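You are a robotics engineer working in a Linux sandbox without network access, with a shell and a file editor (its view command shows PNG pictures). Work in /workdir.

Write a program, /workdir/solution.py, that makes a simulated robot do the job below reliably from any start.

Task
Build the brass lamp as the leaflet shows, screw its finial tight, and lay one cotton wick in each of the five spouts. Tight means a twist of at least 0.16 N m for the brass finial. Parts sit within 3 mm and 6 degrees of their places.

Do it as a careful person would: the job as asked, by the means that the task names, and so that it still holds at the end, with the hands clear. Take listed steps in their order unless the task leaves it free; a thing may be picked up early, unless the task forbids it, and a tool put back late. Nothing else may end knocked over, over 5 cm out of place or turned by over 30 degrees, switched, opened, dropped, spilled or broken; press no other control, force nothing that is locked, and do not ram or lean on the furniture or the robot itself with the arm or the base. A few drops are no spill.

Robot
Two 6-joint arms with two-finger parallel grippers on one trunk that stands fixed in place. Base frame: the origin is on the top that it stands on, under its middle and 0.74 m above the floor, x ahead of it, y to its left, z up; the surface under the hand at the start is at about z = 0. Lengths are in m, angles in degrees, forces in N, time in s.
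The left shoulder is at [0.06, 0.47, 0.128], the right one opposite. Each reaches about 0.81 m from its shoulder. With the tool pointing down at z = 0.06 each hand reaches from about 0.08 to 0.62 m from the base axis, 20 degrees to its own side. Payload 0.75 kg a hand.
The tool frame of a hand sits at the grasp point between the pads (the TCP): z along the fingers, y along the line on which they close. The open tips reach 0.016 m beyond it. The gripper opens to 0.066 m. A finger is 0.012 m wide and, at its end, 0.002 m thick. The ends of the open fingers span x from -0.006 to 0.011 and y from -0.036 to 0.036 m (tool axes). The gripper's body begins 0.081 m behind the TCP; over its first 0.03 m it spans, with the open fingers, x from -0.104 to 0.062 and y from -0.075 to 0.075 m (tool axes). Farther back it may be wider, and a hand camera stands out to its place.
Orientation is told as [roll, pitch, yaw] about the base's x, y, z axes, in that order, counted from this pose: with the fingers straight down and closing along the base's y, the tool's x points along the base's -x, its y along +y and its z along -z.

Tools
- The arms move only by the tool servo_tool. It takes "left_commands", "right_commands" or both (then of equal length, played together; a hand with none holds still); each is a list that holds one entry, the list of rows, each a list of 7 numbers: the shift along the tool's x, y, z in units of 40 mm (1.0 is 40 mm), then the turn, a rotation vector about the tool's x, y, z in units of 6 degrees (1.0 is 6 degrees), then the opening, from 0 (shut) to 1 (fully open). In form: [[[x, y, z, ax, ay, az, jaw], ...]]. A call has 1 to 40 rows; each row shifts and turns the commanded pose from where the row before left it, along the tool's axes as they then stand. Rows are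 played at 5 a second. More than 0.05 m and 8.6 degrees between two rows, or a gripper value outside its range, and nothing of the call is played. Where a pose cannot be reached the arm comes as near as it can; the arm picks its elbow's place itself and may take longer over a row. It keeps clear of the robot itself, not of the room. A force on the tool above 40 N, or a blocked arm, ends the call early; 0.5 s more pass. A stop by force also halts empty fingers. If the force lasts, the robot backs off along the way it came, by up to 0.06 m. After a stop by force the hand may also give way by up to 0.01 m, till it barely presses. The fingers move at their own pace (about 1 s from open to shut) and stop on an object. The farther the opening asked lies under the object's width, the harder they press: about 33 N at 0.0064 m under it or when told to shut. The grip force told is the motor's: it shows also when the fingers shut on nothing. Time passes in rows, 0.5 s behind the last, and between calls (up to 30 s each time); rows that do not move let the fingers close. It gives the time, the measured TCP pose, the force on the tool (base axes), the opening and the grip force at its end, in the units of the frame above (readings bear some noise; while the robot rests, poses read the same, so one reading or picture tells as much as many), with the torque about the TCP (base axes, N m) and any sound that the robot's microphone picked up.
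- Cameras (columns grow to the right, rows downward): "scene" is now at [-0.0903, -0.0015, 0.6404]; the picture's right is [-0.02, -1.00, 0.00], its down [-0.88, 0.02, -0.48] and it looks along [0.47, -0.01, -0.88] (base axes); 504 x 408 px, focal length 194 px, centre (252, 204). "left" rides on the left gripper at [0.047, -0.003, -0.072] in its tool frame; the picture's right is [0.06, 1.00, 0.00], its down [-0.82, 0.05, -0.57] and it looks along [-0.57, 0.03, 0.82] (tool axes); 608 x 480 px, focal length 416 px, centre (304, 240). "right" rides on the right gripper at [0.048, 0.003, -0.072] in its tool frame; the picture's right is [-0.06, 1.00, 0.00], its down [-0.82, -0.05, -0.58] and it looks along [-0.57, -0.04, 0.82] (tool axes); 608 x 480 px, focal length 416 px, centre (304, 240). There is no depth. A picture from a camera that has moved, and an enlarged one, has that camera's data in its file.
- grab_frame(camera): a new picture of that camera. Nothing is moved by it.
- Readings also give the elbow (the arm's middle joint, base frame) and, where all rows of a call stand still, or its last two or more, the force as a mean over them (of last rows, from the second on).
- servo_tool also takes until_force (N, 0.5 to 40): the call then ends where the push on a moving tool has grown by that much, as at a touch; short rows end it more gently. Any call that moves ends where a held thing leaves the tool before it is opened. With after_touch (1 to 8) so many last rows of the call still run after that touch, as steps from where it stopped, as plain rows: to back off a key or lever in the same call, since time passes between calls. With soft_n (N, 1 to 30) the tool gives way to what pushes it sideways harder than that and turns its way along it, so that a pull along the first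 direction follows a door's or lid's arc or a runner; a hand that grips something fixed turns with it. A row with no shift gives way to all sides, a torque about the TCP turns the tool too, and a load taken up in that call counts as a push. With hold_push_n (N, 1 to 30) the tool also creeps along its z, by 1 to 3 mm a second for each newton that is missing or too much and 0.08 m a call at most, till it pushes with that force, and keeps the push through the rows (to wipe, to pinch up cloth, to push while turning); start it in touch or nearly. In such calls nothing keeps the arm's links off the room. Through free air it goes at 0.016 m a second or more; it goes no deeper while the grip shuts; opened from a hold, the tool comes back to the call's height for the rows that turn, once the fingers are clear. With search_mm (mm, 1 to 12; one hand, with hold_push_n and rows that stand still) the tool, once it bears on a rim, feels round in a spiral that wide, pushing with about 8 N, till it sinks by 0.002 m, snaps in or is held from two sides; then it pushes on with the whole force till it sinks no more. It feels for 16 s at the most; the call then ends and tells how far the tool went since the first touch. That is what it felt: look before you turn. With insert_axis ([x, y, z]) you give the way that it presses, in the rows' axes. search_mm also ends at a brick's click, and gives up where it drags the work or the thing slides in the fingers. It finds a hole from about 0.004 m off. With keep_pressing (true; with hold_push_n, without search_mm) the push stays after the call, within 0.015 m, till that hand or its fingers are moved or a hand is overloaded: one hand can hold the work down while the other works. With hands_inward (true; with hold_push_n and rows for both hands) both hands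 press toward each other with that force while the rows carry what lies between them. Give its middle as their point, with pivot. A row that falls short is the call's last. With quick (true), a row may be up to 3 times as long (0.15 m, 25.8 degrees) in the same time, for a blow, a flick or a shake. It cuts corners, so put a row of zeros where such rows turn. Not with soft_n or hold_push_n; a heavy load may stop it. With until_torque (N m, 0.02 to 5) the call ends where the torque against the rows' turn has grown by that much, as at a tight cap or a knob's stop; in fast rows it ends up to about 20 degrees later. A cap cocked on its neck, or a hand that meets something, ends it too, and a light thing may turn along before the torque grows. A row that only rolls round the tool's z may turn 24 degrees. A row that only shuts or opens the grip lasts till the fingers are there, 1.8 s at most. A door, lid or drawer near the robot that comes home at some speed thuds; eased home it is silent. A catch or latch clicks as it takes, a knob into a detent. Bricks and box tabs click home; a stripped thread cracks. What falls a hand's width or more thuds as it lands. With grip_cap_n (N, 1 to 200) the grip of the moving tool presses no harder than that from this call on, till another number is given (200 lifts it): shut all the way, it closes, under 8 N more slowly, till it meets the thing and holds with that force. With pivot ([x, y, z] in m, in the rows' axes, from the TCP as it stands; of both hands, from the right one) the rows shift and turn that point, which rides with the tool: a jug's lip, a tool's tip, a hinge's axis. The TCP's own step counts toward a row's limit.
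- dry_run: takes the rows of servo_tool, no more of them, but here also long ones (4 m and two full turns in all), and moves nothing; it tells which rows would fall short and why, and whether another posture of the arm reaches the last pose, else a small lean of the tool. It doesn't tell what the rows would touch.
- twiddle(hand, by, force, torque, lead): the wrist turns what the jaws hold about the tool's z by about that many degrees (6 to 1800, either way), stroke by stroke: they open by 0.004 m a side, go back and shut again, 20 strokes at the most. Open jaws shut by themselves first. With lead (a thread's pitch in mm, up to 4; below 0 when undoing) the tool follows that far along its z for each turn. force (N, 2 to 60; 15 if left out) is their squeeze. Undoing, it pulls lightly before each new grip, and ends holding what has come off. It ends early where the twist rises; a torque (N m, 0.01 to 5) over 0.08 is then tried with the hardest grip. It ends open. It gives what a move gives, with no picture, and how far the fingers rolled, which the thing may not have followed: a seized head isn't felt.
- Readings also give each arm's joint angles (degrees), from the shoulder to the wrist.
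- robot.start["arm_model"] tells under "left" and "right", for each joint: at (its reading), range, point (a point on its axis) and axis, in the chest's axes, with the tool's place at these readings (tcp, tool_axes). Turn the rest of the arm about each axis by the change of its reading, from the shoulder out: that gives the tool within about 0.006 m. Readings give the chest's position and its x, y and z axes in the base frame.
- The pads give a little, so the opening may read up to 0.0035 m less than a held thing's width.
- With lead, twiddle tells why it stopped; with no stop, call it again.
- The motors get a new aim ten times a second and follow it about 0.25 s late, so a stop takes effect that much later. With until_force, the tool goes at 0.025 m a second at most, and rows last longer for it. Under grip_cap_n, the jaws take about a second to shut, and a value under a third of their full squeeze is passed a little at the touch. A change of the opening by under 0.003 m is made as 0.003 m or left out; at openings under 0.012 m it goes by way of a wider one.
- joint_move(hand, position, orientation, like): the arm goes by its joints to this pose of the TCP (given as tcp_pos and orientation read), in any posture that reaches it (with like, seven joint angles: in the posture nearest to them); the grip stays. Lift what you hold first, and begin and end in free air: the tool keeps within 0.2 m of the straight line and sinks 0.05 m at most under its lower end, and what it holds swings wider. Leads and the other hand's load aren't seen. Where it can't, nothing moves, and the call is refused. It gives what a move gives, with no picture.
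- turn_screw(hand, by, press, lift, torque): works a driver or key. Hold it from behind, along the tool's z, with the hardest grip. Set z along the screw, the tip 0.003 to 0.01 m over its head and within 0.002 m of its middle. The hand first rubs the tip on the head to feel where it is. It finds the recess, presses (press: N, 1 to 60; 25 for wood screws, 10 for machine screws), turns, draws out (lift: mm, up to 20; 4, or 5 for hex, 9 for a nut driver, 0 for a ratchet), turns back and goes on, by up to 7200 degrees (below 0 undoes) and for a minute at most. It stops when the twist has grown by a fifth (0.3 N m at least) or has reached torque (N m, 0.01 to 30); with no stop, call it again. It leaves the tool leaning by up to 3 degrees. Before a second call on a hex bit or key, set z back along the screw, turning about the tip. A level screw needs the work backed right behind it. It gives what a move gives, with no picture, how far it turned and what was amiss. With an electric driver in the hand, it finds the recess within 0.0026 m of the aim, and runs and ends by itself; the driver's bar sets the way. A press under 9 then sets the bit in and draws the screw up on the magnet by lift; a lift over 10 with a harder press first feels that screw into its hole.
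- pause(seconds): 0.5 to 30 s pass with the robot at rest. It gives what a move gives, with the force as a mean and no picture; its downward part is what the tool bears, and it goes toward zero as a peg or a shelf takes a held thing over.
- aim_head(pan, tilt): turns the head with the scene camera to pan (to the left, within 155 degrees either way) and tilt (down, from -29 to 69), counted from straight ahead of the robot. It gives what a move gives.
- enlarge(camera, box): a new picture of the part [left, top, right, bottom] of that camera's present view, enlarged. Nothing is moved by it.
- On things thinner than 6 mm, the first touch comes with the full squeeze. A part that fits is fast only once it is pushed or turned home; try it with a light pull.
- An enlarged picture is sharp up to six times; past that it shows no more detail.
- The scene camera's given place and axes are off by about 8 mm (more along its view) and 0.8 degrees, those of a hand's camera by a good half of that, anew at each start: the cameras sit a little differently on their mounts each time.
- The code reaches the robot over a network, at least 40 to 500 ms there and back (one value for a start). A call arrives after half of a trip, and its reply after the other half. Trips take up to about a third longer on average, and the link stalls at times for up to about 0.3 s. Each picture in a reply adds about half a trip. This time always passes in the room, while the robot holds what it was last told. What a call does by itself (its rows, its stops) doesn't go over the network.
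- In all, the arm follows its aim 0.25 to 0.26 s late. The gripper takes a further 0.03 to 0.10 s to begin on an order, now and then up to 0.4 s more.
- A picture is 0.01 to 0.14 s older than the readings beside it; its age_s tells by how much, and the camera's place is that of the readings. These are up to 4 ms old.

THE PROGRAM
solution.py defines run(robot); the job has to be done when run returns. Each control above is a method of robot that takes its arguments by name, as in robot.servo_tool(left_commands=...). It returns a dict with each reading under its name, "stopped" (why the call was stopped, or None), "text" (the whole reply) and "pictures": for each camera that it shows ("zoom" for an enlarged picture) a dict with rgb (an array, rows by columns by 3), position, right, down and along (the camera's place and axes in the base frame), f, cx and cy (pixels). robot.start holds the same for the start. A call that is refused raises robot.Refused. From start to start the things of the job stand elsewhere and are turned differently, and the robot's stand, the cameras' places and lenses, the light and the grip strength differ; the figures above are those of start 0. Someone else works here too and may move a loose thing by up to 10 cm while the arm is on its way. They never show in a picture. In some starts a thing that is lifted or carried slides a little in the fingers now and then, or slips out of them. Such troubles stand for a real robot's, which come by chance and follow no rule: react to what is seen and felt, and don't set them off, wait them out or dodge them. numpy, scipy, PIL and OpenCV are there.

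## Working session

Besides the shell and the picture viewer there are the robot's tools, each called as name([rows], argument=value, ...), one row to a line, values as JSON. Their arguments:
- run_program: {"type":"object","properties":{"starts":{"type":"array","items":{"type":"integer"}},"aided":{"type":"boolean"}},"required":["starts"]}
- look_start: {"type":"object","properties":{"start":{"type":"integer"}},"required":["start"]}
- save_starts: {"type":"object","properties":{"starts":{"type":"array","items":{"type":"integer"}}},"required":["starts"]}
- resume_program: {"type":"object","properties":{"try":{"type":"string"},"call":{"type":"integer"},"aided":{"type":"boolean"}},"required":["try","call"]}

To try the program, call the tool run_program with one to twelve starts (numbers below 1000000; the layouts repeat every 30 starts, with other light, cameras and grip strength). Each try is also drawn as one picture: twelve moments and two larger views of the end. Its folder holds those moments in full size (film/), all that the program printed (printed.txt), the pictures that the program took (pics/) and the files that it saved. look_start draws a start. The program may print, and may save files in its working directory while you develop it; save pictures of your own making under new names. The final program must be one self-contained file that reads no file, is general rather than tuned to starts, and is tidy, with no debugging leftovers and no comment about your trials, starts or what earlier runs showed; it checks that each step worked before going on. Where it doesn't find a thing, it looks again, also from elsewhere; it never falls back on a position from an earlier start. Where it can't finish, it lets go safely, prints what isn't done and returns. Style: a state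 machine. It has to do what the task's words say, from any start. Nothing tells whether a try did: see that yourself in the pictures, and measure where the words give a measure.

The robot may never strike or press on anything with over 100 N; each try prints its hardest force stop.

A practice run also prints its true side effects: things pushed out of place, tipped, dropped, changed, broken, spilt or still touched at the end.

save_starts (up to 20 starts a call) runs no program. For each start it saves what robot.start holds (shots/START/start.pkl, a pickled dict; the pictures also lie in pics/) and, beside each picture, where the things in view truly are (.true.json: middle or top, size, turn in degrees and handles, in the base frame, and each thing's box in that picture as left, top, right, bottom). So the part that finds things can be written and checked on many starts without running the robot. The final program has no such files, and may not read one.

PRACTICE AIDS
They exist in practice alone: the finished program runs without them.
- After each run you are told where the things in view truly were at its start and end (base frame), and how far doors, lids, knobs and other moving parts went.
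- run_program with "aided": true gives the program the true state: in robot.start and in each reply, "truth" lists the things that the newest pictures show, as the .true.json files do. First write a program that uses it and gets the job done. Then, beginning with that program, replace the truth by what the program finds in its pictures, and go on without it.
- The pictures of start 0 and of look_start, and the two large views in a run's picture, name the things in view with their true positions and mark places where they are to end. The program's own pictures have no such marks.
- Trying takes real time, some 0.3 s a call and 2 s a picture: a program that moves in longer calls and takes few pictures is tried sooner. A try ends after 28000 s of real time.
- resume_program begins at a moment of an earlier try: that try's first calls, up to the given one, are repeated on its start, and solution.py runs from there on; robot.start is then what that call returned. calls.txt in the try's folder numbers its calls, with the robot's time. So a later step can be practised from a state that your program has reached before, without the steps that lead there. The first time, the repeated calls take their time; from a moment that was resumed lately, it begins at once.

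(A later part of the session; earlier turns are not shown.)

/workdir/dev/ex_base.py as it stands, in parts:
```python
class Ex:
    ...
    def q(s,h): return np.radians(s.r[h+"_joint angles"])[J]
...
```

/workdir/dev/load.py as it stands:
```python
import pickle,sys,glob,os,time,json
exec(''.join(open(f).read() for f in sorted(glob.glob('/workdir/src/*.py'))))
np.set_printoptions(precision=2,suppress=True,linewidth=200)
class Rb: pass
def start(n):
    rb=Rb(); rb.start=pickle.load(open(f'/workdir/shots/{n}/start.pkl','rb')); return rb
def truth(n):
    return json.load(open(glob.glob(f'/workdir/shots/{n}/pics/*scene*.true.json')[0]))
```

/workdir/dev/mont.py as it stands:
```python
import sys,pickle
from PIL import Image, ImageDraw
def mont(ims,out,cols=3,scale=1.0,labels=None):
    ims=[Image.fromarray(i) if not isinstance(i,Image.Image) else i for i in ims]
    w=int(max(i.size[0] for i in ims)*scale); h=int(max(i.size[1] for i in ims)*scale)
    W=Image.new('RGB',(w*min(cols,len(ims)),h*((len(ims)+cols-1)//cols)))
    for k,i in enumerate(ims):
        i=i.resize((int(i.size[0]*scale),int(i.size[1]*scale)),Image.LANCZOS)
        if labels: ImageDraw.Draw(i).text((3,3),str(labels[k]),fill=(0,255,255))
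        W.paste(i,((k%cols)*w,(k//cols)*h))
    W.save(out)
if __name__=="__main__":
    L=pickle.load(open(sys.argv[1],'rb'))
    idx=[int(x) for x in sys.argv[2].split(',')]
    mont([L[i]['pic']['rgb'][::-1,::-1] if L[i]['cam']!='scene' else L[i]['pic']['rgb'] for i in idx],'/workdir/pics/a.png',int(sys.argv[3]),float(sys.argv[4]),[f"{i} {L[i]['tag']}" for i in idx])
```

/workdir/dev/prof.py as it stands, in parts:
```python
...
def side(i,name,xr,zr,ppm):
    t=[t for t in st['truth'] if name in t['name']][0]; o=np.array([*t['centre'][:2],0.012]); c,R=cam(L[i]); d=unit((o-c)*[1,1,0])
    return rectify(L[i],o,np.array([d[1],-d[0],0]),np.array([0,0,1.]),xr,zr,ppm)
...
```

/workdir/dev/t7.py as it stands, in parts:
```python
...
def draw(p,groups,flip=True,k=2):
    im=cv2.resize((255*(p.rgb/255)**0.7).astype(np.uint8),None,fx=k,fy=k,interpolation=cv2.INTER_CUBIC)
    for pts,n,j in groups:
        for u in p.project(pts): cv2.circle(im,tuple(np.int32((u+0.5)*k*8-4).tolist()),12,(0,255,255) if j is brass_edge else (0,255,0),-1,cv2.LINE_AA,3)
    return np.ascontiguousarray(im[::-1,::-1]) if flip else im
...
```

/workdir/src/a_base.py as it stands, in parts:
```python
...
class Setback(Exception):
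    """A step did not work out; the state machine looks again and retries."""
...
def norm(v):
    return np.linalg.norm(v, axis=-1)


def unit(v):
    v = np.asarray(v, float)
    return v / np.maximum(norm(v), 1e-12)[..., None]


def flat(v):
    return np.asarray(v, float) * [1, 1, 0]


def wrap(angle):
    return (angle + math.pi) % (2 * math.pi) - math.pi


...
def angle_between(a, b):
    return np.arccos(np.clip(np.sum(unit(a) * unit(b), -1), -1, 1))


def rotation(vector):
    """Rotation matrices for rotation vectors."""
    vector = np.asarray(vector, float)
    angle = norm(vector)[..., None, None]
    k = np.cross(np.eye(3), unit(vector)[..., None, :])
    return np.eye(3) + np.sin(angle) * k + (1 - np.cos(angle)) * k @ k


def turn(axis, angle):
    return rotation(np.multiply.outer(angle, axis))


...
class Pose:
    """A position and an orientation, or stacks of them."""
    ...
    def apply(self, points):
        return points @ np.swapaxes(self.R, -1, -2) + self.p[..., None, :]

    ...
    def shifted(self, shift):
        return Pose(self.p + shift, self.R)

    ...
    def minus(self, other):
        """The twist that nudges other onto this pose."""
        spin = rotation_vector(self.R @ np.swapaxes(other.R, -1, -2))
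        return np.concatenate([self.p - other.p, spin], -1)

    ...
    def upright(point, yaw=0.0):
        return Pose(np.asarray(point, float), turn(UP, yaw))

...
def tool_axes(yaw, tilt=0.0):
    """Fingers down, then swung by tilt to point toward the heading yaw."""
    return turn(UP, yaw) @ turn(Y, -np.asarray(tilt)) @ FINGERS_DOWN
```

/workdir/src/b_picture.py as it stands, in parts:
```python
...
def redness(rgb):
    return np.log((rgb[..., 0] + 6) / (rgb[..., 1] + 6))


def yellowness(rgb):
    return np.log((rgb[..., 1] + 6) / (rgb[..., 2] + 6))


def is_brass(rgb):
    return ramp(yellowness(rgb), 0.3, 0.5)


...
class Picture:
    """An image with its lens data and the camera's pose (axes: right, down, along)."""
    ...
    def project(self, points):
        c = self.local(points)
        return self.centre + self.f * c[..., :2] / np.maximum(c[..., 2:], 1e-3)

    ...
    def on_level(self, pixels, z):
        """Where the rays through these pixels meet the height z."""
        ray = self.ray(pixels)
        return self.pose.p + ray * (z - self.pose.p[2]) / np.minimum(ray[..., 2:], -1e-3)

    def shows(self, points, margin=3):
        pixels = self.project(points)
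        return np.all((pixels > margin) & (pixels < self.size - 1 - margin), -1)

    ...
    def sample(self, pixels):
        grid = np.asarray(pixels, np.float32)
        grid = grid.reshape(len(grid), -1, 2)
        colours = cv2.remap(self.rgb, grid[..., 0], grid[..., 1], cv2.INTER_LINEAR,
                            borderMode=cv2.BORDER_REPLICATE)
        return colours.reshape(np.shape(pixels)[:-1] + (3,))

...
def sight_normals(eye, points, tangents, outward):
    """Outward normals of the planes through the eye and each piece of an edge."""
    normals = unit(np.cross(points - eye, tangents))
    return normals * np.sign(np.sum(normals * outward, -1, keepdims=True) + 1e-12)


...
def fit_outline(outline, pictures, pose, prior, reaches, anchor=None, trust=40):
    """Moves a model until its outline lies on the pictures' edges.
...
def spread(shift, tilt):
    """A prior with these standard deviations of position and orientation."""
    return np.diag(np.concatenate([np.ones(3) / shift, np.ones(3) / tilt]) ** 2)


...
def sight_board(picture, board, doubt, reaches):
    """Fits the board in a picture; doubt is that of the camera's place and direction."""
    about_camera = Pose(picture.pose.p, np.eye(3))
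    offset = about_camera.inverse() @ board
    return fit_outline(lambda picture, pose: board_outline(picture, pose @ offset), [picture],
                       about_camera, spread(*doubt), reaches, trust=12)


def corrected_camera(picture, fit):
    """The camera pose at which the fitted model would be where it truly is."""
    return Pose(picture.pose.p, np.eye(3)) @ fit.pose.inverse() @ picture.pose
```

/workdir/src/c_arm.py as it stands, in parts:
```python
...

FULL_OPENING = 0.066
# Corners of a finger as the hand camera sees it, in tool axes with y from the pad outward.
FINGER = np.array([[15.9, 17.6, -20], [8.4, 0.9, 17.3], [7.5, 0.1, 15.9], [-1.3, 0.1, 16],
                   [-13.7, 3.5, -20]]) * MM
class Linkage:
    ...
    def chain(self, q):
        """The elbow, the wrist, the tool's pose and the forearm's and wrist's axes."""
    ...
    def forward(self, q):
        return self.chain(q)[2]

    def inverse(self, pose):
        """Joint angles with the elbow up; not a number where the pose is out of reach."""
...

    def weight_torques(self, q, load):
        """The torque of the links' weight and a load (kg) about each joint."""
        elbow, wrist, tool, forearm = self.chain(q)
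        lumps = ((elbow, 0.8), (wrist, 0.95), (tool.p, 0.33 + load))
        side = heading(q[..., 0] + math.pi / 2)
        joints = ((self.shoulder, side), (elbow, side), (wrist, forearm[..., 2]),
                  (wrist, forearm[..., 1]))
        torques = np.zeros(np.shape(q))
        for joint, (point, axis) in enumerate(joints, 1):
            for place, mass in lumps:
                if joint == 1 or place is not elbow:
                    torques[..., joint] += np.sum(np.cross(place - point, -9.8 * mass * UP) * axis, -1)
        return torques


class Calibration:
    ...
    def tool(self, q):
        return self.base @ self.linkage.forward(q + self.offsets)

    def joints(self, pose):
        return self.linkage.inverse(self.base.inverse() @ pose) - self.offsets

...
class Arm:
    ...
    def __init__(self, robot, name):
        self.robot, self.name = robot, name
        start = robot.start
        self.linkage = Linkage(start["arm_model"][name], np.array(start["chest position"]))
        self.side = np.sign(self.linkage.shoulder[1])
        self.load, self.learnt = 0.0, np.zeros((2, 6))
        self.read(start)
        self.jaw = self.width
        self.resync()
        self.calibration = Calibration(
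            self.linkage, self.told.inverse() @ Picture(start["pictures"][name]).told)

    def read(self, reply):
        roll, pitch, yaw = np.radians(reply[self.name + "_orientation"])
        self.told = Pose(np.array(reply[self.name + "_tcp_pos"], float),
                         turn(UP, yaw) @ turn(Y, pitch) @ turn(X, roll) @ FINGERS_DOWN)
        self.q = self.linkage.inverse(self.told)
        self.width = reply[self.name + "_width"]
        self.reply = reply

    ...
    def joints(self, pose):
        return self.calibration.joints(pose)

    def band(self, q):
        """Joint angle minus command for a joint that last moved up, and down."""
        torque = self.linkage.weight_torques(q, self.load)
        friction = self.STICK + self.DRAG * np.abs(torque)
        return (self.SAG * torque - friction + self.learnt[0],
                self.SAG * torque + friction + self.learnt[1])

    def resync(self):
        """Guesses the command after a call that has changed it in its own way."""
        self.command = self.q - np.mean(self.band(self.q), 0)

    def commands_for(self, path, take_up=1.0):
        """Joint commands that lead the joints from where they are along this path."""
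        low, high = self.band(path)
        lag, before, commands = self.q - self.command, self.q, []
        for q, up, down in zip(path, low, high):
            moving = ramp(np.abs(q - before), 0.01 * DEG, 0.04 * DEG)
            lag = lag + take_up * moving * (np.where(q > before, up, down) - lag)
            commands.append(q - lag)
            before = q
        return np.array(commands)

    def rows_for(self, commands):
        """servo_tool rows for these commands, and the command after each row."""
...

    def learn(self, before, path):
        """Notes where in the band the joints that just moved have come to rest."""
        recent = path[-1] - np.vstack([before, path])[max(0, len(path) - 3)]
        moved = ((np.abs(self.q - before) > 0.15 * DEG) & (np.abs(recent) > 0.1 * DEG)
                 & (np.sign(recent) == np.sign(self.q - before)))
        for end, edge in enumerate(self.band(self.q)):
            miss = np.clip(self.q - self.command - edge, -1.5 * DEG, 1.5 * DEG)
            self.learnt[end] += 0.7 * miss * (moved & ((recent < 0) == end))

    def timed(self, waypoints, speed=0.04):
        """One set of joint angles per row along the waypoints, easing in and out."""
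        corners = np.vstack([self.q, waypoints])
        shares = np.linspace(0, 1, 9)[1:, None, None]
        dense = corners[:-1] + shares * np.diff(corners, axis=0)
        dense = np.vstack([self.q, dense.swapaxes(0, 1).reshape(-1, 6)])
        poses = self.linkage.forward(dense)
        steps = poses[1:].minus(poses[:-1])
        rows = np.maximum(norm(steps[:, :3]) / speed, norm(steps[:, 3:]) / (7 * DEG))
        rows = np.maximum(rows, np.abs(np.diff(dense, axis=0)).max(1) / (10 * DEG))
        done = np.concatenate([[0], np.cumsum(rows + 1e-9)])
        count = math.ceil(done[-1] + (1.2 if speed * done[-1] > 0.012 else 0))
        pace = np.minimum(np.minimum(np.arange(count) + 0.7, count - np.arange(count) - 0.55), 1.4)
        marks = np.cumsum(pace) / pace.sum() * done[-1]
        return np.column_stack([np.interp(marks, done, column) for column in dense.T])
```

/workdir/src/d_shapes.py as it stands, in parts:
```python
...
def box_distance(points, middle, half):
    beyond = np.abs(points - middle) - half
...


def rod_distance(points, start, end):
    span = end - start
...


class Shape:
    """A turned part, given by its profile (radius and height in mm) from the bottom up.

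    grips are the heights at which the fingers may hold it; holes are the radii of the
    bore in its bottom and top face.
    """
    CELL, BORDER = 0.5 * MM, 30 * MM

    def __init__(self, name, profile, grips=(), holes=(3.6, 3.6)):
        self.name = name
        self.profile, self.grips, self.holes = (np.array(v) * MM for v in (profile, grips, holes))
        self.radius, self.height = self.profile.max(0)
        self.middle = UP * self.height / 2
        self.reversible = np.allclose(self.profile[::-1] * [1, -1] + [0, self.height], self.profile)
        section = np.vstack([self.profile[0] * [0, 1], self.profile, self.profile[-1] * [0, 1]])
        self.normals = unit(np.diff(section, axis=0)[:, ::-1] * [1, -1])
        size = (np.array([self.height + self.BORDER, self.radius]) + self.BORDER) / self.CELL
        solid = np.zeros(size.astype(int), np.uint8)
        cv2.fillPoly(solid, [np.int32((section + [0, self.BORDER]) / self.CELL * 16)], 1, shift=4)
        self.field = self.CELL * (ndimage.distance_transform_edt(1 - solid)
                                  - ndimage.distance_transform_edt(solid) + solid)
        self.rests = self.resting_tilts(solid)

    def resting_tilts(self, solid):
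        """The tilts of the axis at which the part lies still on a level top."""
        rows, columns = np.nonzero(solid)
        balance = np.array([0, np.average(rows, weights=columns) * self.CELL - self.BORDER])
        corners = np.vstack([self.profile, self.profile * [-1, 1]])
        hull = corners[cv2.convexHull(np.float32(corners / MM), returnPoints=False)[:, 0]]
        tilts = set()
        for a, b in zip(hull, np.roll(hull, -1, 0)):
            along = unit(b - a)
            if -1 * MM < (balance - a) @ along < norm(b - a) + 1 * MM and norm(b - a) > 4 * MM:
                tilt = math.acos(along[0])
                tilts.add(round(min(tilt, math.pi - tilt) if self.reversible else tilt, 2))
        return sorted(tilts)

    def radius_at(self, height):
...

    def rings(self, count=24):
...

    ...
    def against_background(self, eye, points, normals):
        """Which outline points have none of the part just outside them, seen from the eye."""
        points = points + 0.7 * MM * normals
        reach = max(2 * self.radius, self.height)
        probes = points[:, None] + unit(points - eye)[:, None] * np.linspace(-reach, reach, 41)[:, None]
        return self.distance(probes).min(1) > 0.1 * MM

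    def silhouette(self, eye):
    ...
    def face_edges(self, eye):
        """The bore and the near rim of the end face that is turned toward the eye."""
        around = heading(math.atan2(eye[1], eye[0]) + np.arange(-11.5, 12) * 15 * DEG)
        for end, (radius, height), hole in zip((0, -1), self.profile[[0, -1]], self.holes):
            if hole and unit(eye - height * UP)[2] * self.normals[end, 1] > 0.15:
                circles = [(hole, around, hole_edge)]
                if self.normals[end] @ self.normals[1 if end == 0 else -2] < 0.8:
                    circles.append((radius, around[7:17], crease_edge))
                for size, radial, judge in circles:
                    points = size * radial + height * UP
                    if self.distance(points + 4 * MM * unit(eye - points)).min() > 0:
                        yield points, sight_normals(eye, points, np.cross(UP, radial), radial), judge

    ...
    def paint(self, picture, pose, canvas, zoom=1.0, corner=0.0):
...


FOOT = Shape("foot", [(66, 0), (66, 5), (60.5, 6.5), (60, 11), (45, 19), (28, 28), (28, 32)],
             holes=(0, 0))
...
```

View /workdir/pics/a.png

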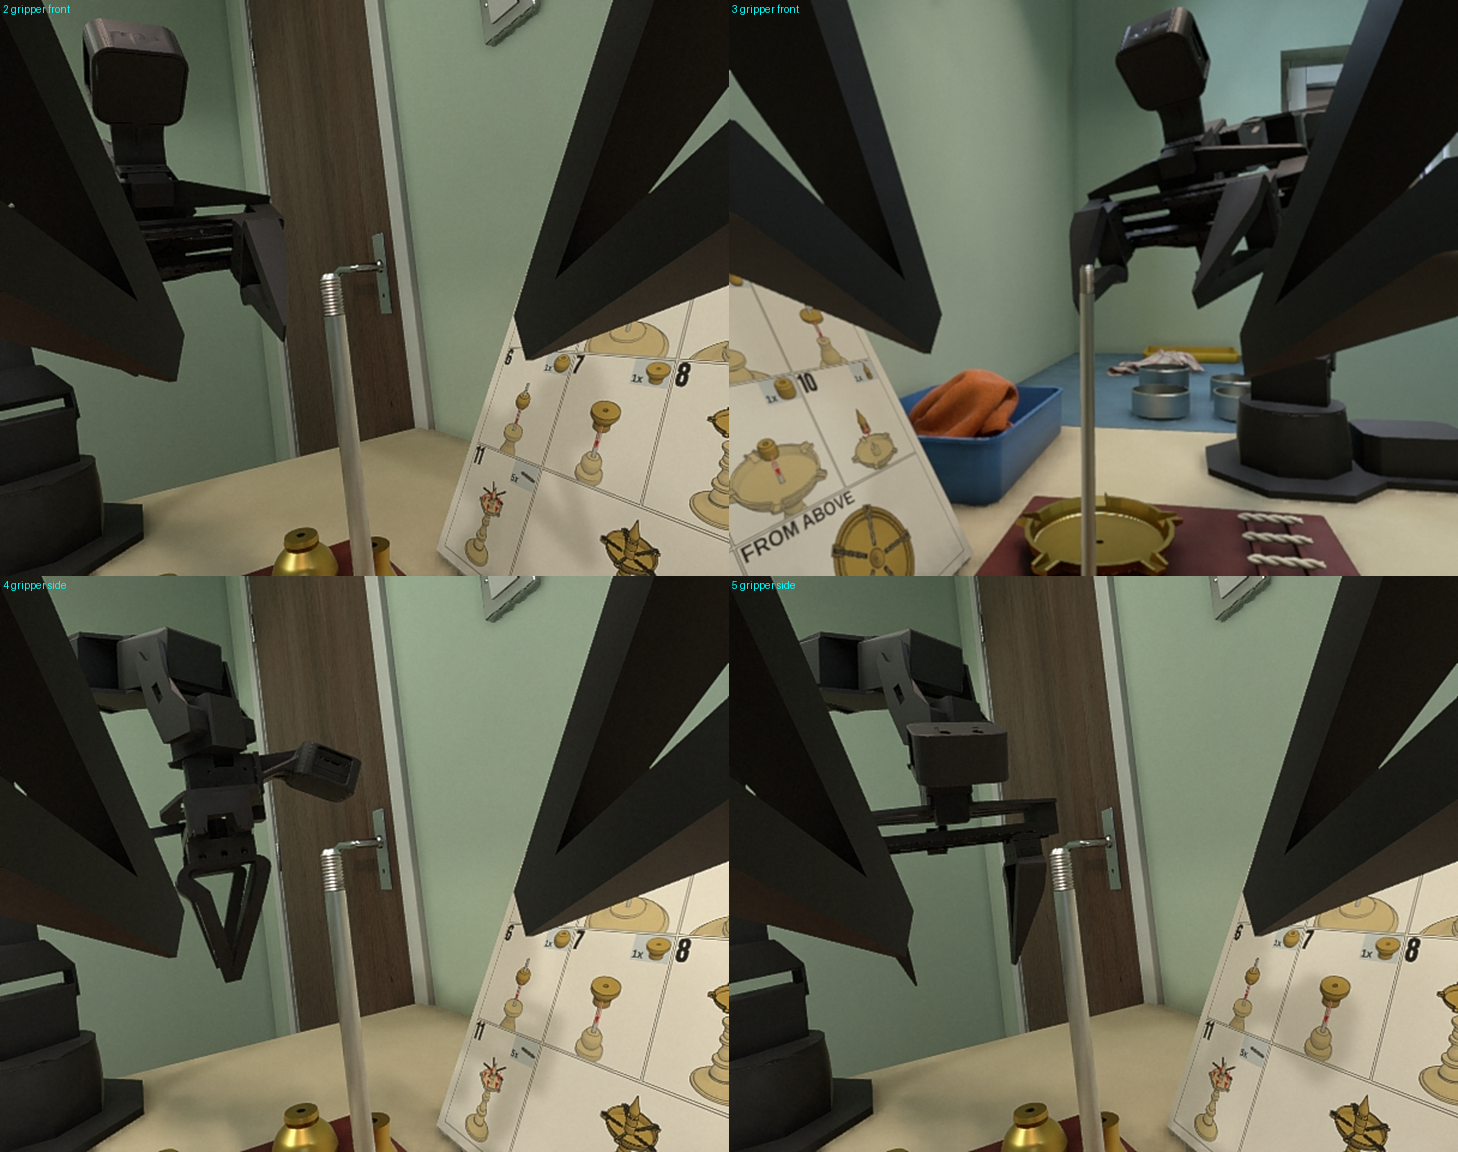

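```bash
cd /workdir; python - <<'E'
s=open('src/d_shapes.py').read()
a=s.index("FOOT = Shape(")
s=s[:a]
s=s.replace('''    grips are the heights at which the fingers may hold it; holes are the radii of the
    bore in its bottom and top face.
    """
    CELL, BORDER = 0.5 * MM, 30 * MM

    def __init__(self, name, profile, grips=(), holes=(3.6, 3.6)):
        self.name = name
''','''    grips pairs each height at which the fingers may hold it with how far their tips pass
    the axis; holes are the radii of the bore in its bottom and top face; hollow continues
    the profile inward from the top rim.
    """
    CELL, BORDER = 0.5 * MM, 30 * MM

    def __init__(self, name, mass, profile, grips=(), holes=(3.6, 3.6), hollow=()):
        self.name, self.mass = name, mass
''')
s=s.replace('''        size = (np.array([self.height''','''        if hollow:
            section = np.vstack([section[:-1], np.array(hollow) * MM])
        size = (np.array([self.height''')
s=s.replace('''        return sorted(tilts)
''','''        return np.array(sorted(tilts))

    def resting_axes(self):
        for tilt in self.rests:
            lying = 0.1 < tilt < math.pi - 0.1
            for yaw in range(0, 360, 15) if lying else [0]:
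                yield turn(UP, yaw * DEG) @ turn(Y, tilt)
''')
s=s.replace('''        reach = max(2 * self.radius, self.height)
        probes = points[:, None] + unit(points - eye)[:, None] * np.linspace(-reach, reach, 41)[:, None]
''','''        reach = max(2 * self.radius, self.height)
        steps = np.arange(-reach, reach, 2 * MM)[:, None]
        probes = points[:, None] + unit(points - eye)[:, None] * steps
''')
s=s.replace('''            if hole and unit(eye - height * UP)[2]''','''            height = self.floor if end else height
            if hole and unit(eye - height * UP)[2]''')
s=s.replace('''        size = (np.array([self.height''','''        self.floor = section[-1, 1]
        size = (np.array([self.height''')
s=s.replace('''                if self.normals[end] @ self.normals[1 if end == 0 else -2] < 0.8:
''','''                if radius < 0.03 and self.normals[end] @ self.normals[1 if end == 0 else -2] < 0.8:
''')
s+='''    def balls(self):
        """A coarse cover of the part, for carrying it clear of other things."""
        points = np.vstack([self.rings(10).reshape(-1, 3) * [share, share, 1] for share in (0.4, 1)])
        return np.column_stack([points, np.full(len(points), self.radius / 4)])

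    def grasps(self, tilts):
        """Tool poses in the part's axes, and the width that the fingers close to."""
        for height, overshoot in self.grips:
            for tilt in tilts:
                axes = tool_axes(0.0, tilt)
                yield (Pose(height * UP - axes @ (FINGERTIP - overshoot * UP), axes),
                       2 * self.radius_at(height))

    def spins(self):
        """The turns about its axis that leave the part looking the same."""
        return np.arange(0, 360, 10) * DEG


class Dish(Shape):
    """The oil dish: a bowl with five spouts, which is held by its slanting wall."""
    SPOUT_AXES = turn(UP, np.arange(5) * 72 * DEG)
    # One side of a spout: root and tip of its upper edge, tip and root of its lower edge.
    SPOUT = np.array([[57.3, 8, 24.8], [68.6, 6.6, 22.7], [68.8, 6.6, 18.4], [55, 8, 16]]) * MM
    WALL, WALL_SLANT = np.array([54.3, 0, 20.5]) * MM, 23 * DEG

    def resting_axes(self):
        return (turn(UP, yaw * DEG) @ turn(Y, tilt) for tilt in (0, math.pi) for yaw in range(0, 72, 6))

    def distance(self, points):
        radius = np.hypot(points[..., 0], points[..., 1])
        angle = wrap(5 * np.arctan2(points[..., 1], points[..., 0])) / 5
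        short = 69 * MM - radius * np.cos(angle)
        spout = np.maximum.reduce([
            np.abs(radius * np.sin(angle)) - 6.6 * MM - 0.12 * short, -short, short - 16 * MM,
            points[..., 2] - 22.7 * MM - 0.19 * short, 18.4 * MM - 0.176 * short - points[..., 2]])
        return np.minimum(super().distance(points), spout)

    def silhouette(self, eye):
        groups = [super().silhouette(eye)]
        left, right = self.SPOUT, self.SPOUT * [1, -1, 1]
        edges = [(side[a], side[b]) for side in (left, right) for a, b in ((0, 1), (2, 3))]
        for axes in self.SPOUT_AXES:
            middle = axes @ (left.mean(0) * [1, 0, 1])
            for a, b in np.array(edges + [(left[2], right[2])]) @ axes.T:
                points = a + np.outer(np.linspace(0.15, 0.85, 4), b - a)
                groups.append((points, sight_normals(eye, points, b - a, points - middle)))
        return map(np.vstack, zip(*groups))

    def lumps(self):
        spout = np.vstack([self.SPOUT, self.SPOUT * [1, -1, 1]])
        return super().lumps() + [spout @ axes.T for axes in self.SPOUT_AXES]

    def grasps(self, tilts):
        for between in (29 * DEG, 43 * DEG):
            wall = Pose.upright(np.zeros(3), between) @ Pose(self.WALL, turn(Y, self.WALL_SLANT))
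            for tilt in tilts:
                for yaw in (-90 * DEG, 90 * DEG) if abs(tilt) < 42 * DEG else ():
                    axes = tool_axes(yaw, tilt)
                    yield wall @ Pose(-axes @ (FINGERTIP - 4 * MM * UP), axes), 4 * MM

    def spins(self):
        return np.arange(5) * 72 * DEG


FOOT = Shape("foot", 1.0, [(66, 0), (66, 5), (60.5, 6.5), (60, 11), (45, 18), (28, 28), (28, 32)],
             holes=(0, 0))
BELL = Shape("bell piece", 0.1, [(26, 0), (26, 3), (24.4, 9.6), (21.4, 16), (17, 21), (12.6, 25),
                                 (14, 28.5), (13.2, 32)], [(30, 3)])
LARGE_COLLAR = Shape("large collar", 0.1, [(13, 0), (26.3, 2), (27, 3), (27, 8), (26.3, 9), (13, 11)],
                     [(8, 5)])
VASE = Shape("vase piece", 0.1, [(11, 0), (15.5, 6), (17.3, 13), (14.5, 22), (10.7, 31), (11, 38),
                                 (12, 45)], [(42, 8)])
SMALL_COLLAR = Shape("small collar", 0.05, [(11, 0), (19.3, 2), (20, 3), (20, 8), (19.3, 9), (11, 11)],
                     [(8, 5)])
BEAD = Shape("stem bead", 0.05, [(10, 0), (14.2, 5), (15, 10), (14.2, 15), (10, 20)], [(11, 7)])
FLARED = Shape("flared piece", 0.05, [(13, 0), (13, 8), (22, 20), (22, 25)], [(22.5, 8)])
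DISH = Dish("oil dish", 0.2, [(13, 0), (13, 4), (44, 8), (51, 11), (55, 17.5), (58, 25)],
            hollow=[(54.2, 25), (49, 12), (0, 12)])
SLEEVE = Shape("top sleeve", 0.03, [(10, 0), (11.5, 2.5), (11.5, 15.5), (10, 18)], [(11, 6)])
FINIAL = Shape("finial", 0.08, [(12, 0), (12, 20), (7, 22), (7, 27), (11, 32), (12, 37), (9, 44),
                                (4.5, 52), (0.8, 62)], [(13, 7)], holes=(3, 0))
WICK = Shape("wick", 0.0, [(3.2, 0), (3.2, 52)], [(20, 3.5)], holes=(0, 0))

STACK = [BELL, LARGE_COLLAR, VASE, SMALL_COLLAR, BEAD, FLARED, DISH, SLEEVE]
SEATS = dict(zip(STACK + [FINIAL], BOARD_TOP + np.cumsum([part.floor for part in [FOOT] + STACK])))
ROD_RADIUS, ROD_TOP = 3 * MM, BOARD_TOP + 0.217


'''
open('src/d_shapes.py','w').write(s)

s=open('src/c_arm.py').read()
s=s.replace('''FULL_OPENING = 0.066
''','''FULL_OPENING = 0.066
FINGERTIP = np.array([3.1, 0, 16]) * MM
''')
a=s.index("    def resync(self)"); b=s.index("    def commands_for")
s=s[:a]+'''    def lose_track(self):
        """Guesses the command after a call that has changed it in its own way."""
        self.command, self.tracked = self.q - np.mean(self.band(self.q), 0), False

    def jump(self, q):
        """Goes there by joint_move, after which the command is known exactly."""
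        self.command = q - np.mean(self.band(q), 0)
        goal = self.linkage.forward(self.command)
        R = goal.R @ FINGERS_DOWN
        angles = math.atan2(R[2, 1], R[2, 2]), -math.asin(R[2, 0]), math.atan2(R[1, 0], R[0, 0])
        self.read(self.robot.joint_move(
            hand=self.name, position=goal.p.tolist(), orientation=np.degrees(angles).tolist(),
            like=np.degrees(np.insert(q * self.linkage.signs, 2, 0)).tolist()))
        self.tracked = True

'''+s[b:]
s=s.replace("self.resync()","self.lose_track()")
s=s.replace("self.load, self.learnt = 0.0, np.zeros((2, 6))","self.held, self.learnt = None, np.zeros((2, 6))")
s=s.replace("weight_torques(q, self.load)","weight_torques(q, self.held.shape.mass if self.held else 0.0)")
a=s.index("    def learn(self"); b=s.index("    def timed(")
s=s[:a]+'''    def learn(self, before, path):
        """Notes where in the band the joints that were last told to move have come to rest."""
        steps = np.diff(np.vstack([before, path]), axis=0)
        clear = np.abs(steps) > 0.04 * DEG
        last = len(steps) - 1 - np.argmax(clear[::-1], 0)
        way = np.sign(steps[last, np.arange(6)]) * clear.any(0)
        moved = np.abs(self.q - before) > 0.1 * DEG
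        for end, edge in enumerate(self.band(self.q)):
            miss = np.clip(self.q - self.command - edge, -1.5 * DEG, 1.5 * DEG)
            self.learnt[end] += 0.7 * miss * ((way == 1 - 2 * end) & (moved | (miss * way < 0)))

'''+s[b:]
s=s.rstrip()+'''

    def send(self, rows, **options):
        reply = self.robot.servo_tool(**{self.name + "_commands": [np.asarray(rows).tolist()]}, **options)
        self.read(reply)
        if reply["stopped"]:
            self.lose_track()
            raise Setback(f"the {self.name} arm was stopped: {reply['stopped']}")

    def follow(self, path, still=0, learning=True):
        """Plays one set of joint angles per row, then some rows that stand still."""
        before, commands = self.q, self.commands_for(path)
        rows, commands = self.rows_for(np.vstack([commands] + [commands[-1]] * still))
        for first in range(0, len(rows), 40):
            self.send(rows[first:first + 40])
        self.command = commands[-1]
        if learning:
            self.learn(before, path)

    def line(self, goal, start=None):
        """Joint angles along a straight line of the tool."""
        start = start or self.pose
        twist = goal.minus(start)
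        count = 1 + int(max(norm(twist[:3]) / 0.008, norm(twist[3:]) / (4 * DEG)))
        twists = np.outer(np.arange(1, count + 1) / count, twist)
        path = self.joints(Pose(start.p + twists[:, :3], rotation(twists[:, 3:]) @ start.R))
        if not self.linkage.allows(path).all() or np.abs(np.diff(path, axis=0)).max(initial=0) > 1:
            raise Setback(f"the {self.name} arm can't go straight there")
        return path

    def glide(self, goal, speed=0.012, still=0, learning=True):
        """Moves the tool straight to the goal; speed is the distance per row."""
        self.follow(self.timed(self.line(goal), speed), still, learning)

    def settle(self, goal, tolerance=0.5 * MM, point=FINGERTIP, speed=0.008):
        """Glides there and corrects until the given point of the tool is that close."""
        for _ in range(5):
            self.glide(goal, speed, still=2)
            if norm(self.pose.at(point) - goal.at(point)) < tolerance:
                break

    def set_jaw(self, width, rows=1, **options):
        self.jaw = width
        self.send([[0.0] * 6 + [float(np.clip(width / FULL_OPENING, 0, 1))]] * rows, **options)


'''
s=s.replace('''    def weight_torques(''','''    def allows(self, q, margin=1 * DEG):
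        """Within the joints' ranges, and clear of folding up and of a straight wrist."""
        inside = np.all((q > self.limits[:, 0] + margin) & (q < self.limits[:, 1] - margin), -1)
        return inside & (q[..., 2] < 159 * DEG - margin) & (q[..., 4] > 7 * DEG + margin)

    def weight_torques(''')
open('src/c_arm.py','w').write(s)
E
cat > src/e_world.py <<'E'
# ---------------------------------------------------------------------------- the room

@dataclass(eq=False)
class Part:
    """A part and its pose: in the room or, while it is held, in the tool's axes."""
    shape: Shape
    pose: Pose
    score: float = 0.0

    @property
    def middle(self):
        return self.pose.at(self.shape.middle)


def balls_in(low, high, radius):
    """Balls (x, y, z, radius) that fill a box; all given in mm."""
    lines = [np.linspace(a + radius, b - radius, 1 + math.ceil((b - a - 2 * radius) / (1.7 * radius + 1)))
             for a, b in zip(low, high)]
    return np.stack(np.meshgrid(*lines, [radius]), -1).reshape(-1, 4) * MM


def moved_balls(pose, balls):
    points = pose.apply(balls[..., :3])
    return np.concatenate([points, np.broadcast_to(balls[..., 3:], points.shape[:-1] + (1,))], -1)


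FINGER_BALLS = np.vstack([
    balls_in((back, 0, z - half), (front, 2 * half, z + half), half) for z, back, front, half in (
        (15, -1.5, 7.7, 1), (11, -3, 9, 1.8), (6, -5, 10, 3), (-1, -7, 12, 4.5), (-11, -11, 14, 7),
        (-24, -16, 18, 9.5), (-40, -24, 22, 13), (-57, -29, 25, 15))])
BODY_BALLS = np.vstack([
    balls_in((-34, -77, -104), (22, 77, -70), 12),
    balls_in((-110, -28, -142), (-54, 28, -89), 14),
    balls_in((24, -23, -106), (66, 23, -68), 14),
    balls_in((-62, -18, -136), (-26, 18, -100), 18),
    balls_in((-40, -40, -235), (40, 40, -92), 40)])


def hand_balls(width):
    finger = FINGER_BALLS + [0, width / 2, 0, 0]
    return np.vstack([finger, finger * [1, -1, 1, 1], BODY_BALLS])


def link_balls(arm, q):
    """Balls along the upper arm and the forearm."""
    elbow, wrist, _, _ = arm.linkage.chain(q + arm.calibration.offsets)
    shoulder = arm.linkage.shoulder
    points = np.stack([a + share * (b - a) for a, b in ((shoulder, elbow), (elbow, wrist))
                       for share in (0.33, 0.5, 0.67, 0.83, 1)], -2)
    balls = np.concatenate([points, np.full(points.shape[:-1] + (1,), 0.04)], -1)
    return moved_balls(arm.calibration.base, balls)


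def arm_balls(arm, q, width=FULL_OPENING, held=None):
    """The links, the hand and what it holds, as balls in the room."""
    hand = hand_balls(width)
    if held:
        hand = np.vstack([hand, moved_balls(held.pose, held.shape.balls())])
    return np.concatenate([link_balls(arm, q), moved_balls(arm.calibration.tool(q), hand)], -2)


def ball_gap(these, those):
    """The least gap between two sets of balls; the first may be a stack of sets."""
    squares = (np.sum(these[..., :3] ** 2, -1)[..., None] + np.sum(those[:, :3] ** 2, -1)
               - 2 * these[..., :3] @ those[:, :3].T)
    return (np.sqrt(np.maximum(squares, 0)) - these[..., 3:] - those[:, 3]).min((-1, -2))


def hidden_by(balls, eye, points):
    """Which points lie behind any of the balls, seen from the eye."""
    rays, centres = points - eye, balls[:, :3] - eye
    depth = unit(rays) @ centres.T
    aside = np.sum(centres ** 2, -1) - depth ** 2
    return np.any((aside < balls[:, 3] ** 2) & (depth > 0.02) & (depth < norm(rays)[:, None]), 1)


class World:
    """What is known of the room: the board, the loose parts and the lamp as far as built."""
    POST = np.array([[0, 0, -0.05], [0, 0, 0.05], [-0.08, 0, 0.65]])

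    def __init__(self, board):
        self.board = board
        self.loose, self.built = [], []
        self.foot = self.rails = None

    def on_board(self, points):
        return (points - self.board.p) @ self.board.R

    def rod(self, height):
        return flat(self.foot.pose.p) + height * UP

    def in_work_area(self, points):
        x, y = np.moveaxis(self.on_board(points)[..., :2], -1, 0)
        return (x > -0.3) & (x < BOARD_HALF[0] + 0.035) & (np.abs(y) < BOARD_HALF[1] + 0.1)

    def ground_distance(self, points):
        local = self.on_board(points)
        board = box_distance(local, UP * (BOARD_TOP - 0.05), np.append(BOARD_HALF, 0.05))
        if self.rails is not None:
            board = np.minimum(board, box_distance(local, *self.rails))
        return np.minimum(local[..., 2], board)

    def furniture_distance(self, points):
        """From the camera post, the arms' bases, the leaflet and what stands behind the board."""
        local = self.on_board(points)
        behind = local[..., 0] - BOARD_HALF[0] - 8 * MM
        leaflet = np.maximum.reduce([0.94 * (0.364 * local[..., 2] - behind), local[..., 2] - 0.27,
                                     np.abs(local[..., 1]) - 0.33])
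        mirrored = np.abs(points) * Y + points * (X + UP)
        return np.minimum.reduce([
            leaflet, np.maximum(-behind + 0.01, local[..., 2] - 0.12),
            rod_distance(points, *self.POST[:2]) - 0.052, rod_distance(points, *self.POST[1:]) - 0.04,
            box_distance(mirrored, np.array([0, 0.47, 0]), np.array([0.135, 0.075, 0.02])),
            box_distance(mirrored, np.array([0.06, 0.47, 0.08]), np.array([0.05, 0.05, 0.08]))])

    def ground_gap(self, balls):
        return (self.ground_distance(balls[..., :3]) - balls[..., 3]).min(-1)

    def things_gap(self, balls, skip=()):
        """The least gap to the furniture, the rod and the parts, up to 0.05 m."""
        points = balls[..., :3]
        distance = np.minimum(self.furniture_distance(points), 0.1)
        if self.foot:
            rod = rod_distance(points, self.rod(0.03), self.rod(ROD_TOP - ROD_RADIUS)) - ROD_RADIUS
            distance = np.minimum(distance, rod)
        for part in [self.foot] + self.built + self.loose:
            if part and part not in skip:
                size = max(part.shape.radius, part.shape.height / 2)
                near = np.sum((points - part.middle) ** 2, -1) < (size + 0.06) ** 2
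                local = (points[near] - part.pose.p) @ part.pose.R
                distance[near] = np.minimum(distance[near], part.shape.distance(local))
        return np.minimum((distance - balls[..., 3]).min(-1), 0.05)

    def rested(self, shape, pose, way=-UP):
        """The pose shifted along a downward direction until the part touches the ground."""
        points = shape.rings().reshape(-1, 3)
        for _ in range(6):
            gap = self.ground_distance(pose.apply(points)).min()
            pose = pose.shifted(way * gap / max(-way[2], 0.3))
        return pose

    def nearest_edge(self, shape, pose):
        """The direction of a board edge that the part may be leaning on, or None."""
        beyond = np.abs(self.on_board(pose.apply(shape.rings().reshape(-1, 3)))[:, :2]) - BOARD_HALF
        if beyond.max(1).min() > 6 * MM or beyond.max() < -2 * MM:
            return None
        return self.board.R[:, 1 - np.argmax(beyond.max(0))]


E
cat > src/f_find.py <<'E'
# ---------------------------------------------------------------------------- finding things

def fit_part(shape, picture, pose, prior, search, screen=None):
    """Fits a part within a search distance; screen holds balls that may hide some of it."""
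    def outline(picture, pose):
        for points, normals, judge in shape.outline(picture, pose):
            seen = slice(None) if screen is None else ~hidden_by(screen, picture.pose.p, points)
            yield points[seen], normals[seen], judge

    scale = picture.scale(pose.p)
    widest, finest = max(search * scale, 4), max(0.5 * MM * scale, 3)
    reaches = np.geomspace(widest, finest, 2 + int(math.log2(1 + widest / finest)))
    return fit_outline(outline, [picture], pose, prior, [*reaches, finest])


def fit_resting(shape, picture, pose, world, search):
    """The best fit of a part that lies on the board, on the table or across an edge."""
    way = unit(pose.at(shape.middle) - picture.pose.p)
    pose = world.rested(shape, pose, way)
    starts, edge = [(pose, 0.3 * DEG)], world.nearest_edge(shape, pose)
    if edge is not None:
        middle = Pose(pose.at(shape.middle), np.eye(3))
        starts += [(middle @ Pose(np.zeros(3), turn(edge, lean * DEG)) @ middle.inverse() @ pose, 8 * DEG)
                   for lean in (-20, 0, 20)]
    best = None
    for start, lean in starts:
        for width in (search, search / 2):
            start = world.rested(shape, start, way)
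            prior = spread(np.array([search, search, 0.7 * MM]), np.array([lean, lean, 15 * DEG]))
            fit = fit_part(shape, picture, start, prior, width)
            start = fit.pose
        score = fit.support - 0.05 * (lean > 1 * DEG)
        if best is None or score > best.score:
            best = Part(shape, fit.pose, score)
    return best


def brass_blobs(picture, world, known):
    """The brass areas of the work area, less the known parts: (corner, mask) of each."""
    mask = is_brass(picture.rgb) > 0.5
    for part in known:
        mask &= part.shape.paint(picture, part.pose, np.zeros(mask.shape, np.uint8)) == 0
    rows, columns = np.nonzero(mask)
    mask[rows, columns] = world.in_work_area(picture.on_level(np.column_stack([columns, rows]), 0.02))
    labels, _ = ndimage.label(ndimage.binary_fill_holes(ndimage.binary_opening(mask, iterations=2)))
    for label, box in enumerate(ndimage.find_objects(labels), 1):
        yield np.array([box[1].start, box[0].start]), labels[box] == label


def match_silhouettes(picture, corner, blob, shapes):
    """For each shape, the resting poses whose silhouettes best match a brass area."""
    spot = picture.on_level(corner + np.array(ndimage.center_of_mass(blob))[::-1], 0.025)
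    scale = picture.scale(spot)
    zoom = min(1.0, 700 / scale)
    area = blob.sum() / scale ** 2
    border = int(0.012 * scale)
    padded = cv2.resize(np.pad(blob, border).astype(np.float32), None, fx=zoom, fy=zoom,
                        interpolation=cv2.INTER_AREA)
    for shape in shapes:
        size = math.hypot(shape.radius, shape.height / 2)
        if area < 0.7 * shape.radius * min(shape.height, math.pi * shape.radius) + 1e-4:
            continue
        half, matches = int(1.35 * size * scale * zoom) + 4, []
        for axes in shape.resting_axes():
            pose = Pose(spot - axes @ shape.middle, axes)
            inside = shape.paint(picture, pose, np.zeros((2 * half + 1,) * 2, np.uint8), zoom,
                                 picture.project(spot) - half / zoom)
            around = cv2.dilate(inside, np.ones((5, 5), np.uint8)) - inside
            kernel = inside / inside.sum() - 0.6 * around / around.sum()
            response = cv2.filter2D(padded, -1, kernel, borderType=cv2.BORDER_CONSTANT)
            _, score, _, place = cv2.minMaxLoc(response)
            middle = picture.on_level((np.array(place) + 0.5) / zoom - 0.5 + corner - border, 0.025)
            matches.append(Part(shape, pose.shifted(middle - spot), score))
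        kept = []
        for match in sorted(matches, key=lambda match: -match.score):
            if (match.score > 0.6 and len(kept) < 3
                    and all(angle_between(match.pose.axis, other.pose.axis) > 40 * DEG for other in kept)):
                kept.append(match)
        yield from kept


def recognise(pictures, shapes, world, known=()):
    """Finds at most one part of each shape among the brass things in these pictures."""
    candidates = []
    for picture in pictures:
        for corner, blob in brass_blobs(picture, world, known):
            for match in match_silhouettes(picture, corner, blob, shapes):
                part = fit_resting(match.shape, picture, match.pose, world, 4 * MM)
                part.score = (part.score + match.score) / 2
                if picture.shows(part.pose.apply(part.shape.rings(8).reshape(-1, 3))).mean() > 0.9:
                    candidates.append(part)
    found = []
    for part in sorted(candidates, key=lambda part: -part.score):
        if part.score > 0.55 and all(
                other.shape is not part.shape
                and norm(flat(other.middle - part.middle)) > 0.75 * (other.shape.radius + part.shape.radius)
                for other in found):
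            found.append(part)
    return found


def is_cotton(rgb):
    return (rgb[..., 1] > 70) & (redness(rgb) < 0.2) & (yellowness(rgb) < 0.3)


def find_wicks(picture, world):
    """The wicks that lie on the board."""
    mask = is_cotton(picture.rgb)
    rows, columns = np.nonzero(mask)
    local = world.on_board(picture.on_level(np.column_stack([columns, rows]), BOARD_TOP))
    mask[rows, columns] = np.all(np.abs(local[:, :2]) < BOARD_HALF - 2 * MM, 1)
    labels, _ = ndimage.label(ndimage.binary_closing(mask, iterations=2))
    for label, box in enumerate(ndimage.find_objects(labels), 1):
        rows, columns = np.nonzero(labels[box] == label)
        if len(rows) < 40:
            continue
        pixels = np.column_stack([columns + box[1].start, rows + box[0].start])
        height = 0.023
        if world.rails is not None:
            height = 0.023 - world.ground_distance(picture.on_level(pixels.mean(0), 0.02)) + 0.0
            height = 0.023 if height > 0.02 else BOARD_TOP + WICK.radius
        points = picture.on_level(pixels, height)
        centre = points.mean(0)
        along = np.linalg.eigh(np.cov(points.T))[1][:, 2]
        ends = np.percentile((points - centre) @ along, [0.5, 99.5])
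        width = np.std((points - centre) @ np.cross(UP, along))
        if abs(np.ptp(ends) - WICK.height) < 0.009 and 0.8 * MM < width < 3.2 * MM:
            yield Part(WICK, Pose.along(centre + (ends.mean() - WICK.height / 2) * along, along))


def rod_offset(picture, foot, heights, search):
    """How far aside the rod stands in a picture: direction, distance and edge strength."""
    aside = unit(np.cross(foot + heights[0] * UP - picture.pose.p, UP))
    step = 0.1 * MM
    offsets = np.arange(-round(search / step) - 40, round(search / step) + 41) * step
    points = foot + np.arange(*heights, 0.25 * MM)[:, None, None] * UP + offsets[:, None] * aside
    points = points[picture.shows(points).all(1)]
    if len(points) < 16:
        return aside, 0.0, 0.0
    strip = ndimage.uniform_filter1d(np.log(picture.sample(picture.project(points)) + 12), 8, axis=0)
    edges = np.sqrt(np.minimum(norm(strip[:, 4:] - strip[:, :-4]), 0.3)).mean(0) ** 2
    half = round(ROD_RADIUS / step)
    pairs = ndimage.gaussian_filter1d(np.sqrt(edges[2 * half:] * edges[:-2 * half]), 1.5)
    best = np.argmax(pairs)
    return aside, offsets[best + half + 2], pairs[best]


E
cat > dev/t12.py <<'E'
exec(open('/workdir/dev/t7.py').read().split("if __name__")[0])
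NAMES={'foot':FOOT,'bell':BELL,'large':LARGE_COLLAR,'vase':VASE,'small':SMALL_COLLAR,'bead':BEAD,'flared':FLARED,'dish':DISH,'sleeve':SLEEVE,'finial':FINIAL}
for s in NAMES.values(): print(s.name,np.degrees(s.rests),end='; ')
print(SEATS.values(),len(hand_balls(0.02)))
ims=[]
for n in (0,11,13):
    LL=pickle.load(open(f'../runs/007_start{n}/log.pkl','rb')); T=truth(n)['things']
    foot=[t for t in T if 'foot' in t['name']][0]['centre']; board=Pose.upright([foot[0]-0.025,foot[1],0]); W=World(board)
    p=Picture(LL[0]['pic']); f=sight_board(p,board,(0.01,1*DEG),(10,6,3,2)); cam=corrected_camera(p,f)
    P=[Picture(l['pic']) for l in LL[1:5]]; print([round(x.f) for x in P])
    for x in P: x.pose=cam
    t0=time.time(); big=recognise(P,[FOOT,DISH],W); t1=time.time(); small=recognise(P,STACK[:6]+[SLEEVE,FINIAL],W,big); print(t1-t0,time.time()-t1)
    for part in big+small:
        t=[t for t in T if part.shape.name in t['name']]
        print('  ',part.shape.name,'%.2f'%part.score,(part.middle-t[0]['centre'])*1000 if t else None,'tilt %.0f'%np.degrees(angle_between(part.pose.axis,UP)),t[0]['tilt'] if t else None)
    for x in P: print([np.round(w.middle*1000) for w in find_wicks(x,W)])
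    for x in P[1:]: ims.append(draw(x,[g for part in big+small for g in part.shape.outline(x,part.pose)],False))
mont(ims,'../pics/a.png',3,0.6)
E
cd dev; python t12.py
```

```text
foot [  0.   179.91]; bell piece [  0.   116.88 179.91]; large collar [ 0.   89.95]; vase piece [  0.    99.12 179.91]; small collar [ 0.   89.95]; stem bead [ 0.   49.85 80.79]; flared piece [  0.    65.89 179.91]; oil dish [  0.   179.91]; top sleeve [ 0.   89.95]; finial [ 0.   89.95]; dict_values([np.float64(0.044), np.float64(0.076), np.float64(0.087), np.float64(0.132), np.float64(0.14300000000000002), np.float64(0.163), np.float64(0.188), np.float64(0.2), np.float64(0.21800000000000003)]) 138
[519, 925, 916, 908]
2.808626413345337 20.256274223327637
   oil dish 0.91 [-0.65  4.95 -0.6 ] tilt 0 0
   foot 0.88 [  0.5    0.93 -92.23] tilt 0 0
   bell piece 0.96 [ 0.14  0.25 -0.07] tilt 0 0
   vase piece 0.95 [ 0.31  0.23 -0.54] tilt 0 0
   stem bead 0.92 [0.83 1.11 1.34] tilt 109 0
   flared piece 0.89 [ 0.29  0.19 -0.56] tilt 0 0
   top sleeve 0.86 [-0.04  0.16 -0.11] tilt 0 0
   large collar 0.86 [ 0.03  0.17 -0.66] tilt 0 0
   small collar 0.85 [ 0.03  0.14 -0.53] tilt 0 0
   finial 0.65 [ 0.25  0.57 -0.04] tilt 90 89
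[array([ 117., -267.,   23.]), array([ 117., -232.,   23.]), array([ 117., -197.,   23.]), array([ 117., -162.,   23.]), array([ 117., -127.,   23.])]
[array([168., -36.,  23.]), array([ 117., -267.,   23.]), array([ 117., -232.,   23.]), array([ 117., -197.,   23.]), array([ 117., -162.,   23.]), array([ 117., -127.,   23.])]
[array([167., -36.,  23.]), array([ 117., -162.,   23.]), array([ 117., -127.,   23.])]
[]
[579, 1017, 1029, 1029]
1.8214304447174072 28.76382565498352
   oil dish 0.85 [-3.18 -1.91 -0.44] tilt 0 0
   foot 0.84 [  0.58   0.32 -92.19] tilt 0 0
   bell piece 0.94 [ 0.36  0.44 -0.19] tilt 0 0
   large collar 0.92 [ 0.16  1.05 -0.4 ] tilt 0 0
   flared piece 0.91 [ 0.35  0.84 -0.45] tilt 0 0
   small collar 0.90 [ 0.31  0.77 -0.4 ] tilt 0 0
   vase piece 0.90 [ 0.35  0.55 -0.55] tilt 0 0
   stem bead 0.87 [ 0.53  0.82 -0.11] tilt 0 0
   top sleeve 0.79 [228.64 195.41  -8.05] tilt 126 0
   finial 0.67 [-2.01  3.23  9.55] tilt 70 89
[array([267., -76.,  23.]), array([ 267., -111.,   23.]), array([ 268., -147.,   23.]), array([ 267., -182.,   23.]), array([ 267., -217.,   23.])]
[array([267., -76.,  23.]), array([ 267., -111.,   23.]), array([ 267., -146.,   23.]), array([ 267., -182.,   23.]), array([ 267., -217.,   23.])]
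[array([315.,  13.,  23.]), array([267., -76.,  23.]), array([ 267., -111.,   23.]), array([ 267., -146.,   23.])]
[]
[556, 980, 989, 1003]
3.086536407470703 25.853455543518066
   oil dish 0.88 [-0.41  4.11 -0.5 ] tilt 0 0
   foot 0.85 [ -0.01   0.66 -92.19] tilt 0 0
   bell piece 0.94 [-0.05  0.31 -0.14] tilt 0 0
   large collar 0.93 [-0.18  0.6  -0.5 ] tilt 0 0
   vase piece 0.92 [ 0.15  0.52 -0.55] tilt 0 0
   flared piece 0.91 [-0.1   0.52 -0.43] tilt 0 0
   small collar 0.89 [-0.27  0.39 -0.31] tilt 0 0
   top sleeve 0.88 [-0.49  0.57  0.37] tilt 90 90
   stem bead 0.87 [ 0.    0.52 -0.12] tilt 0 0
   finial 0.62 [ 1.24  1.2  -0.1 ] tilt 90 89
[array([217., -77.,  23.]), array([ 217., -112.,   23.]), array([ 217., -147.,   23.]), array([ 217., -182.,   23.]), array([ 217., -217.,   23.])]
[array([217., -77.,  23.]), array([ 217., -112.,   23.]), array([ 217., -147.,   23.]), array([ 217., -182.,   23.]), array([ 217., -217.,   23.])]
[array([266.,  13.,  23.]), array([217., -77.,  23.]), array([ 217., -112.,   23.])]
[]
```

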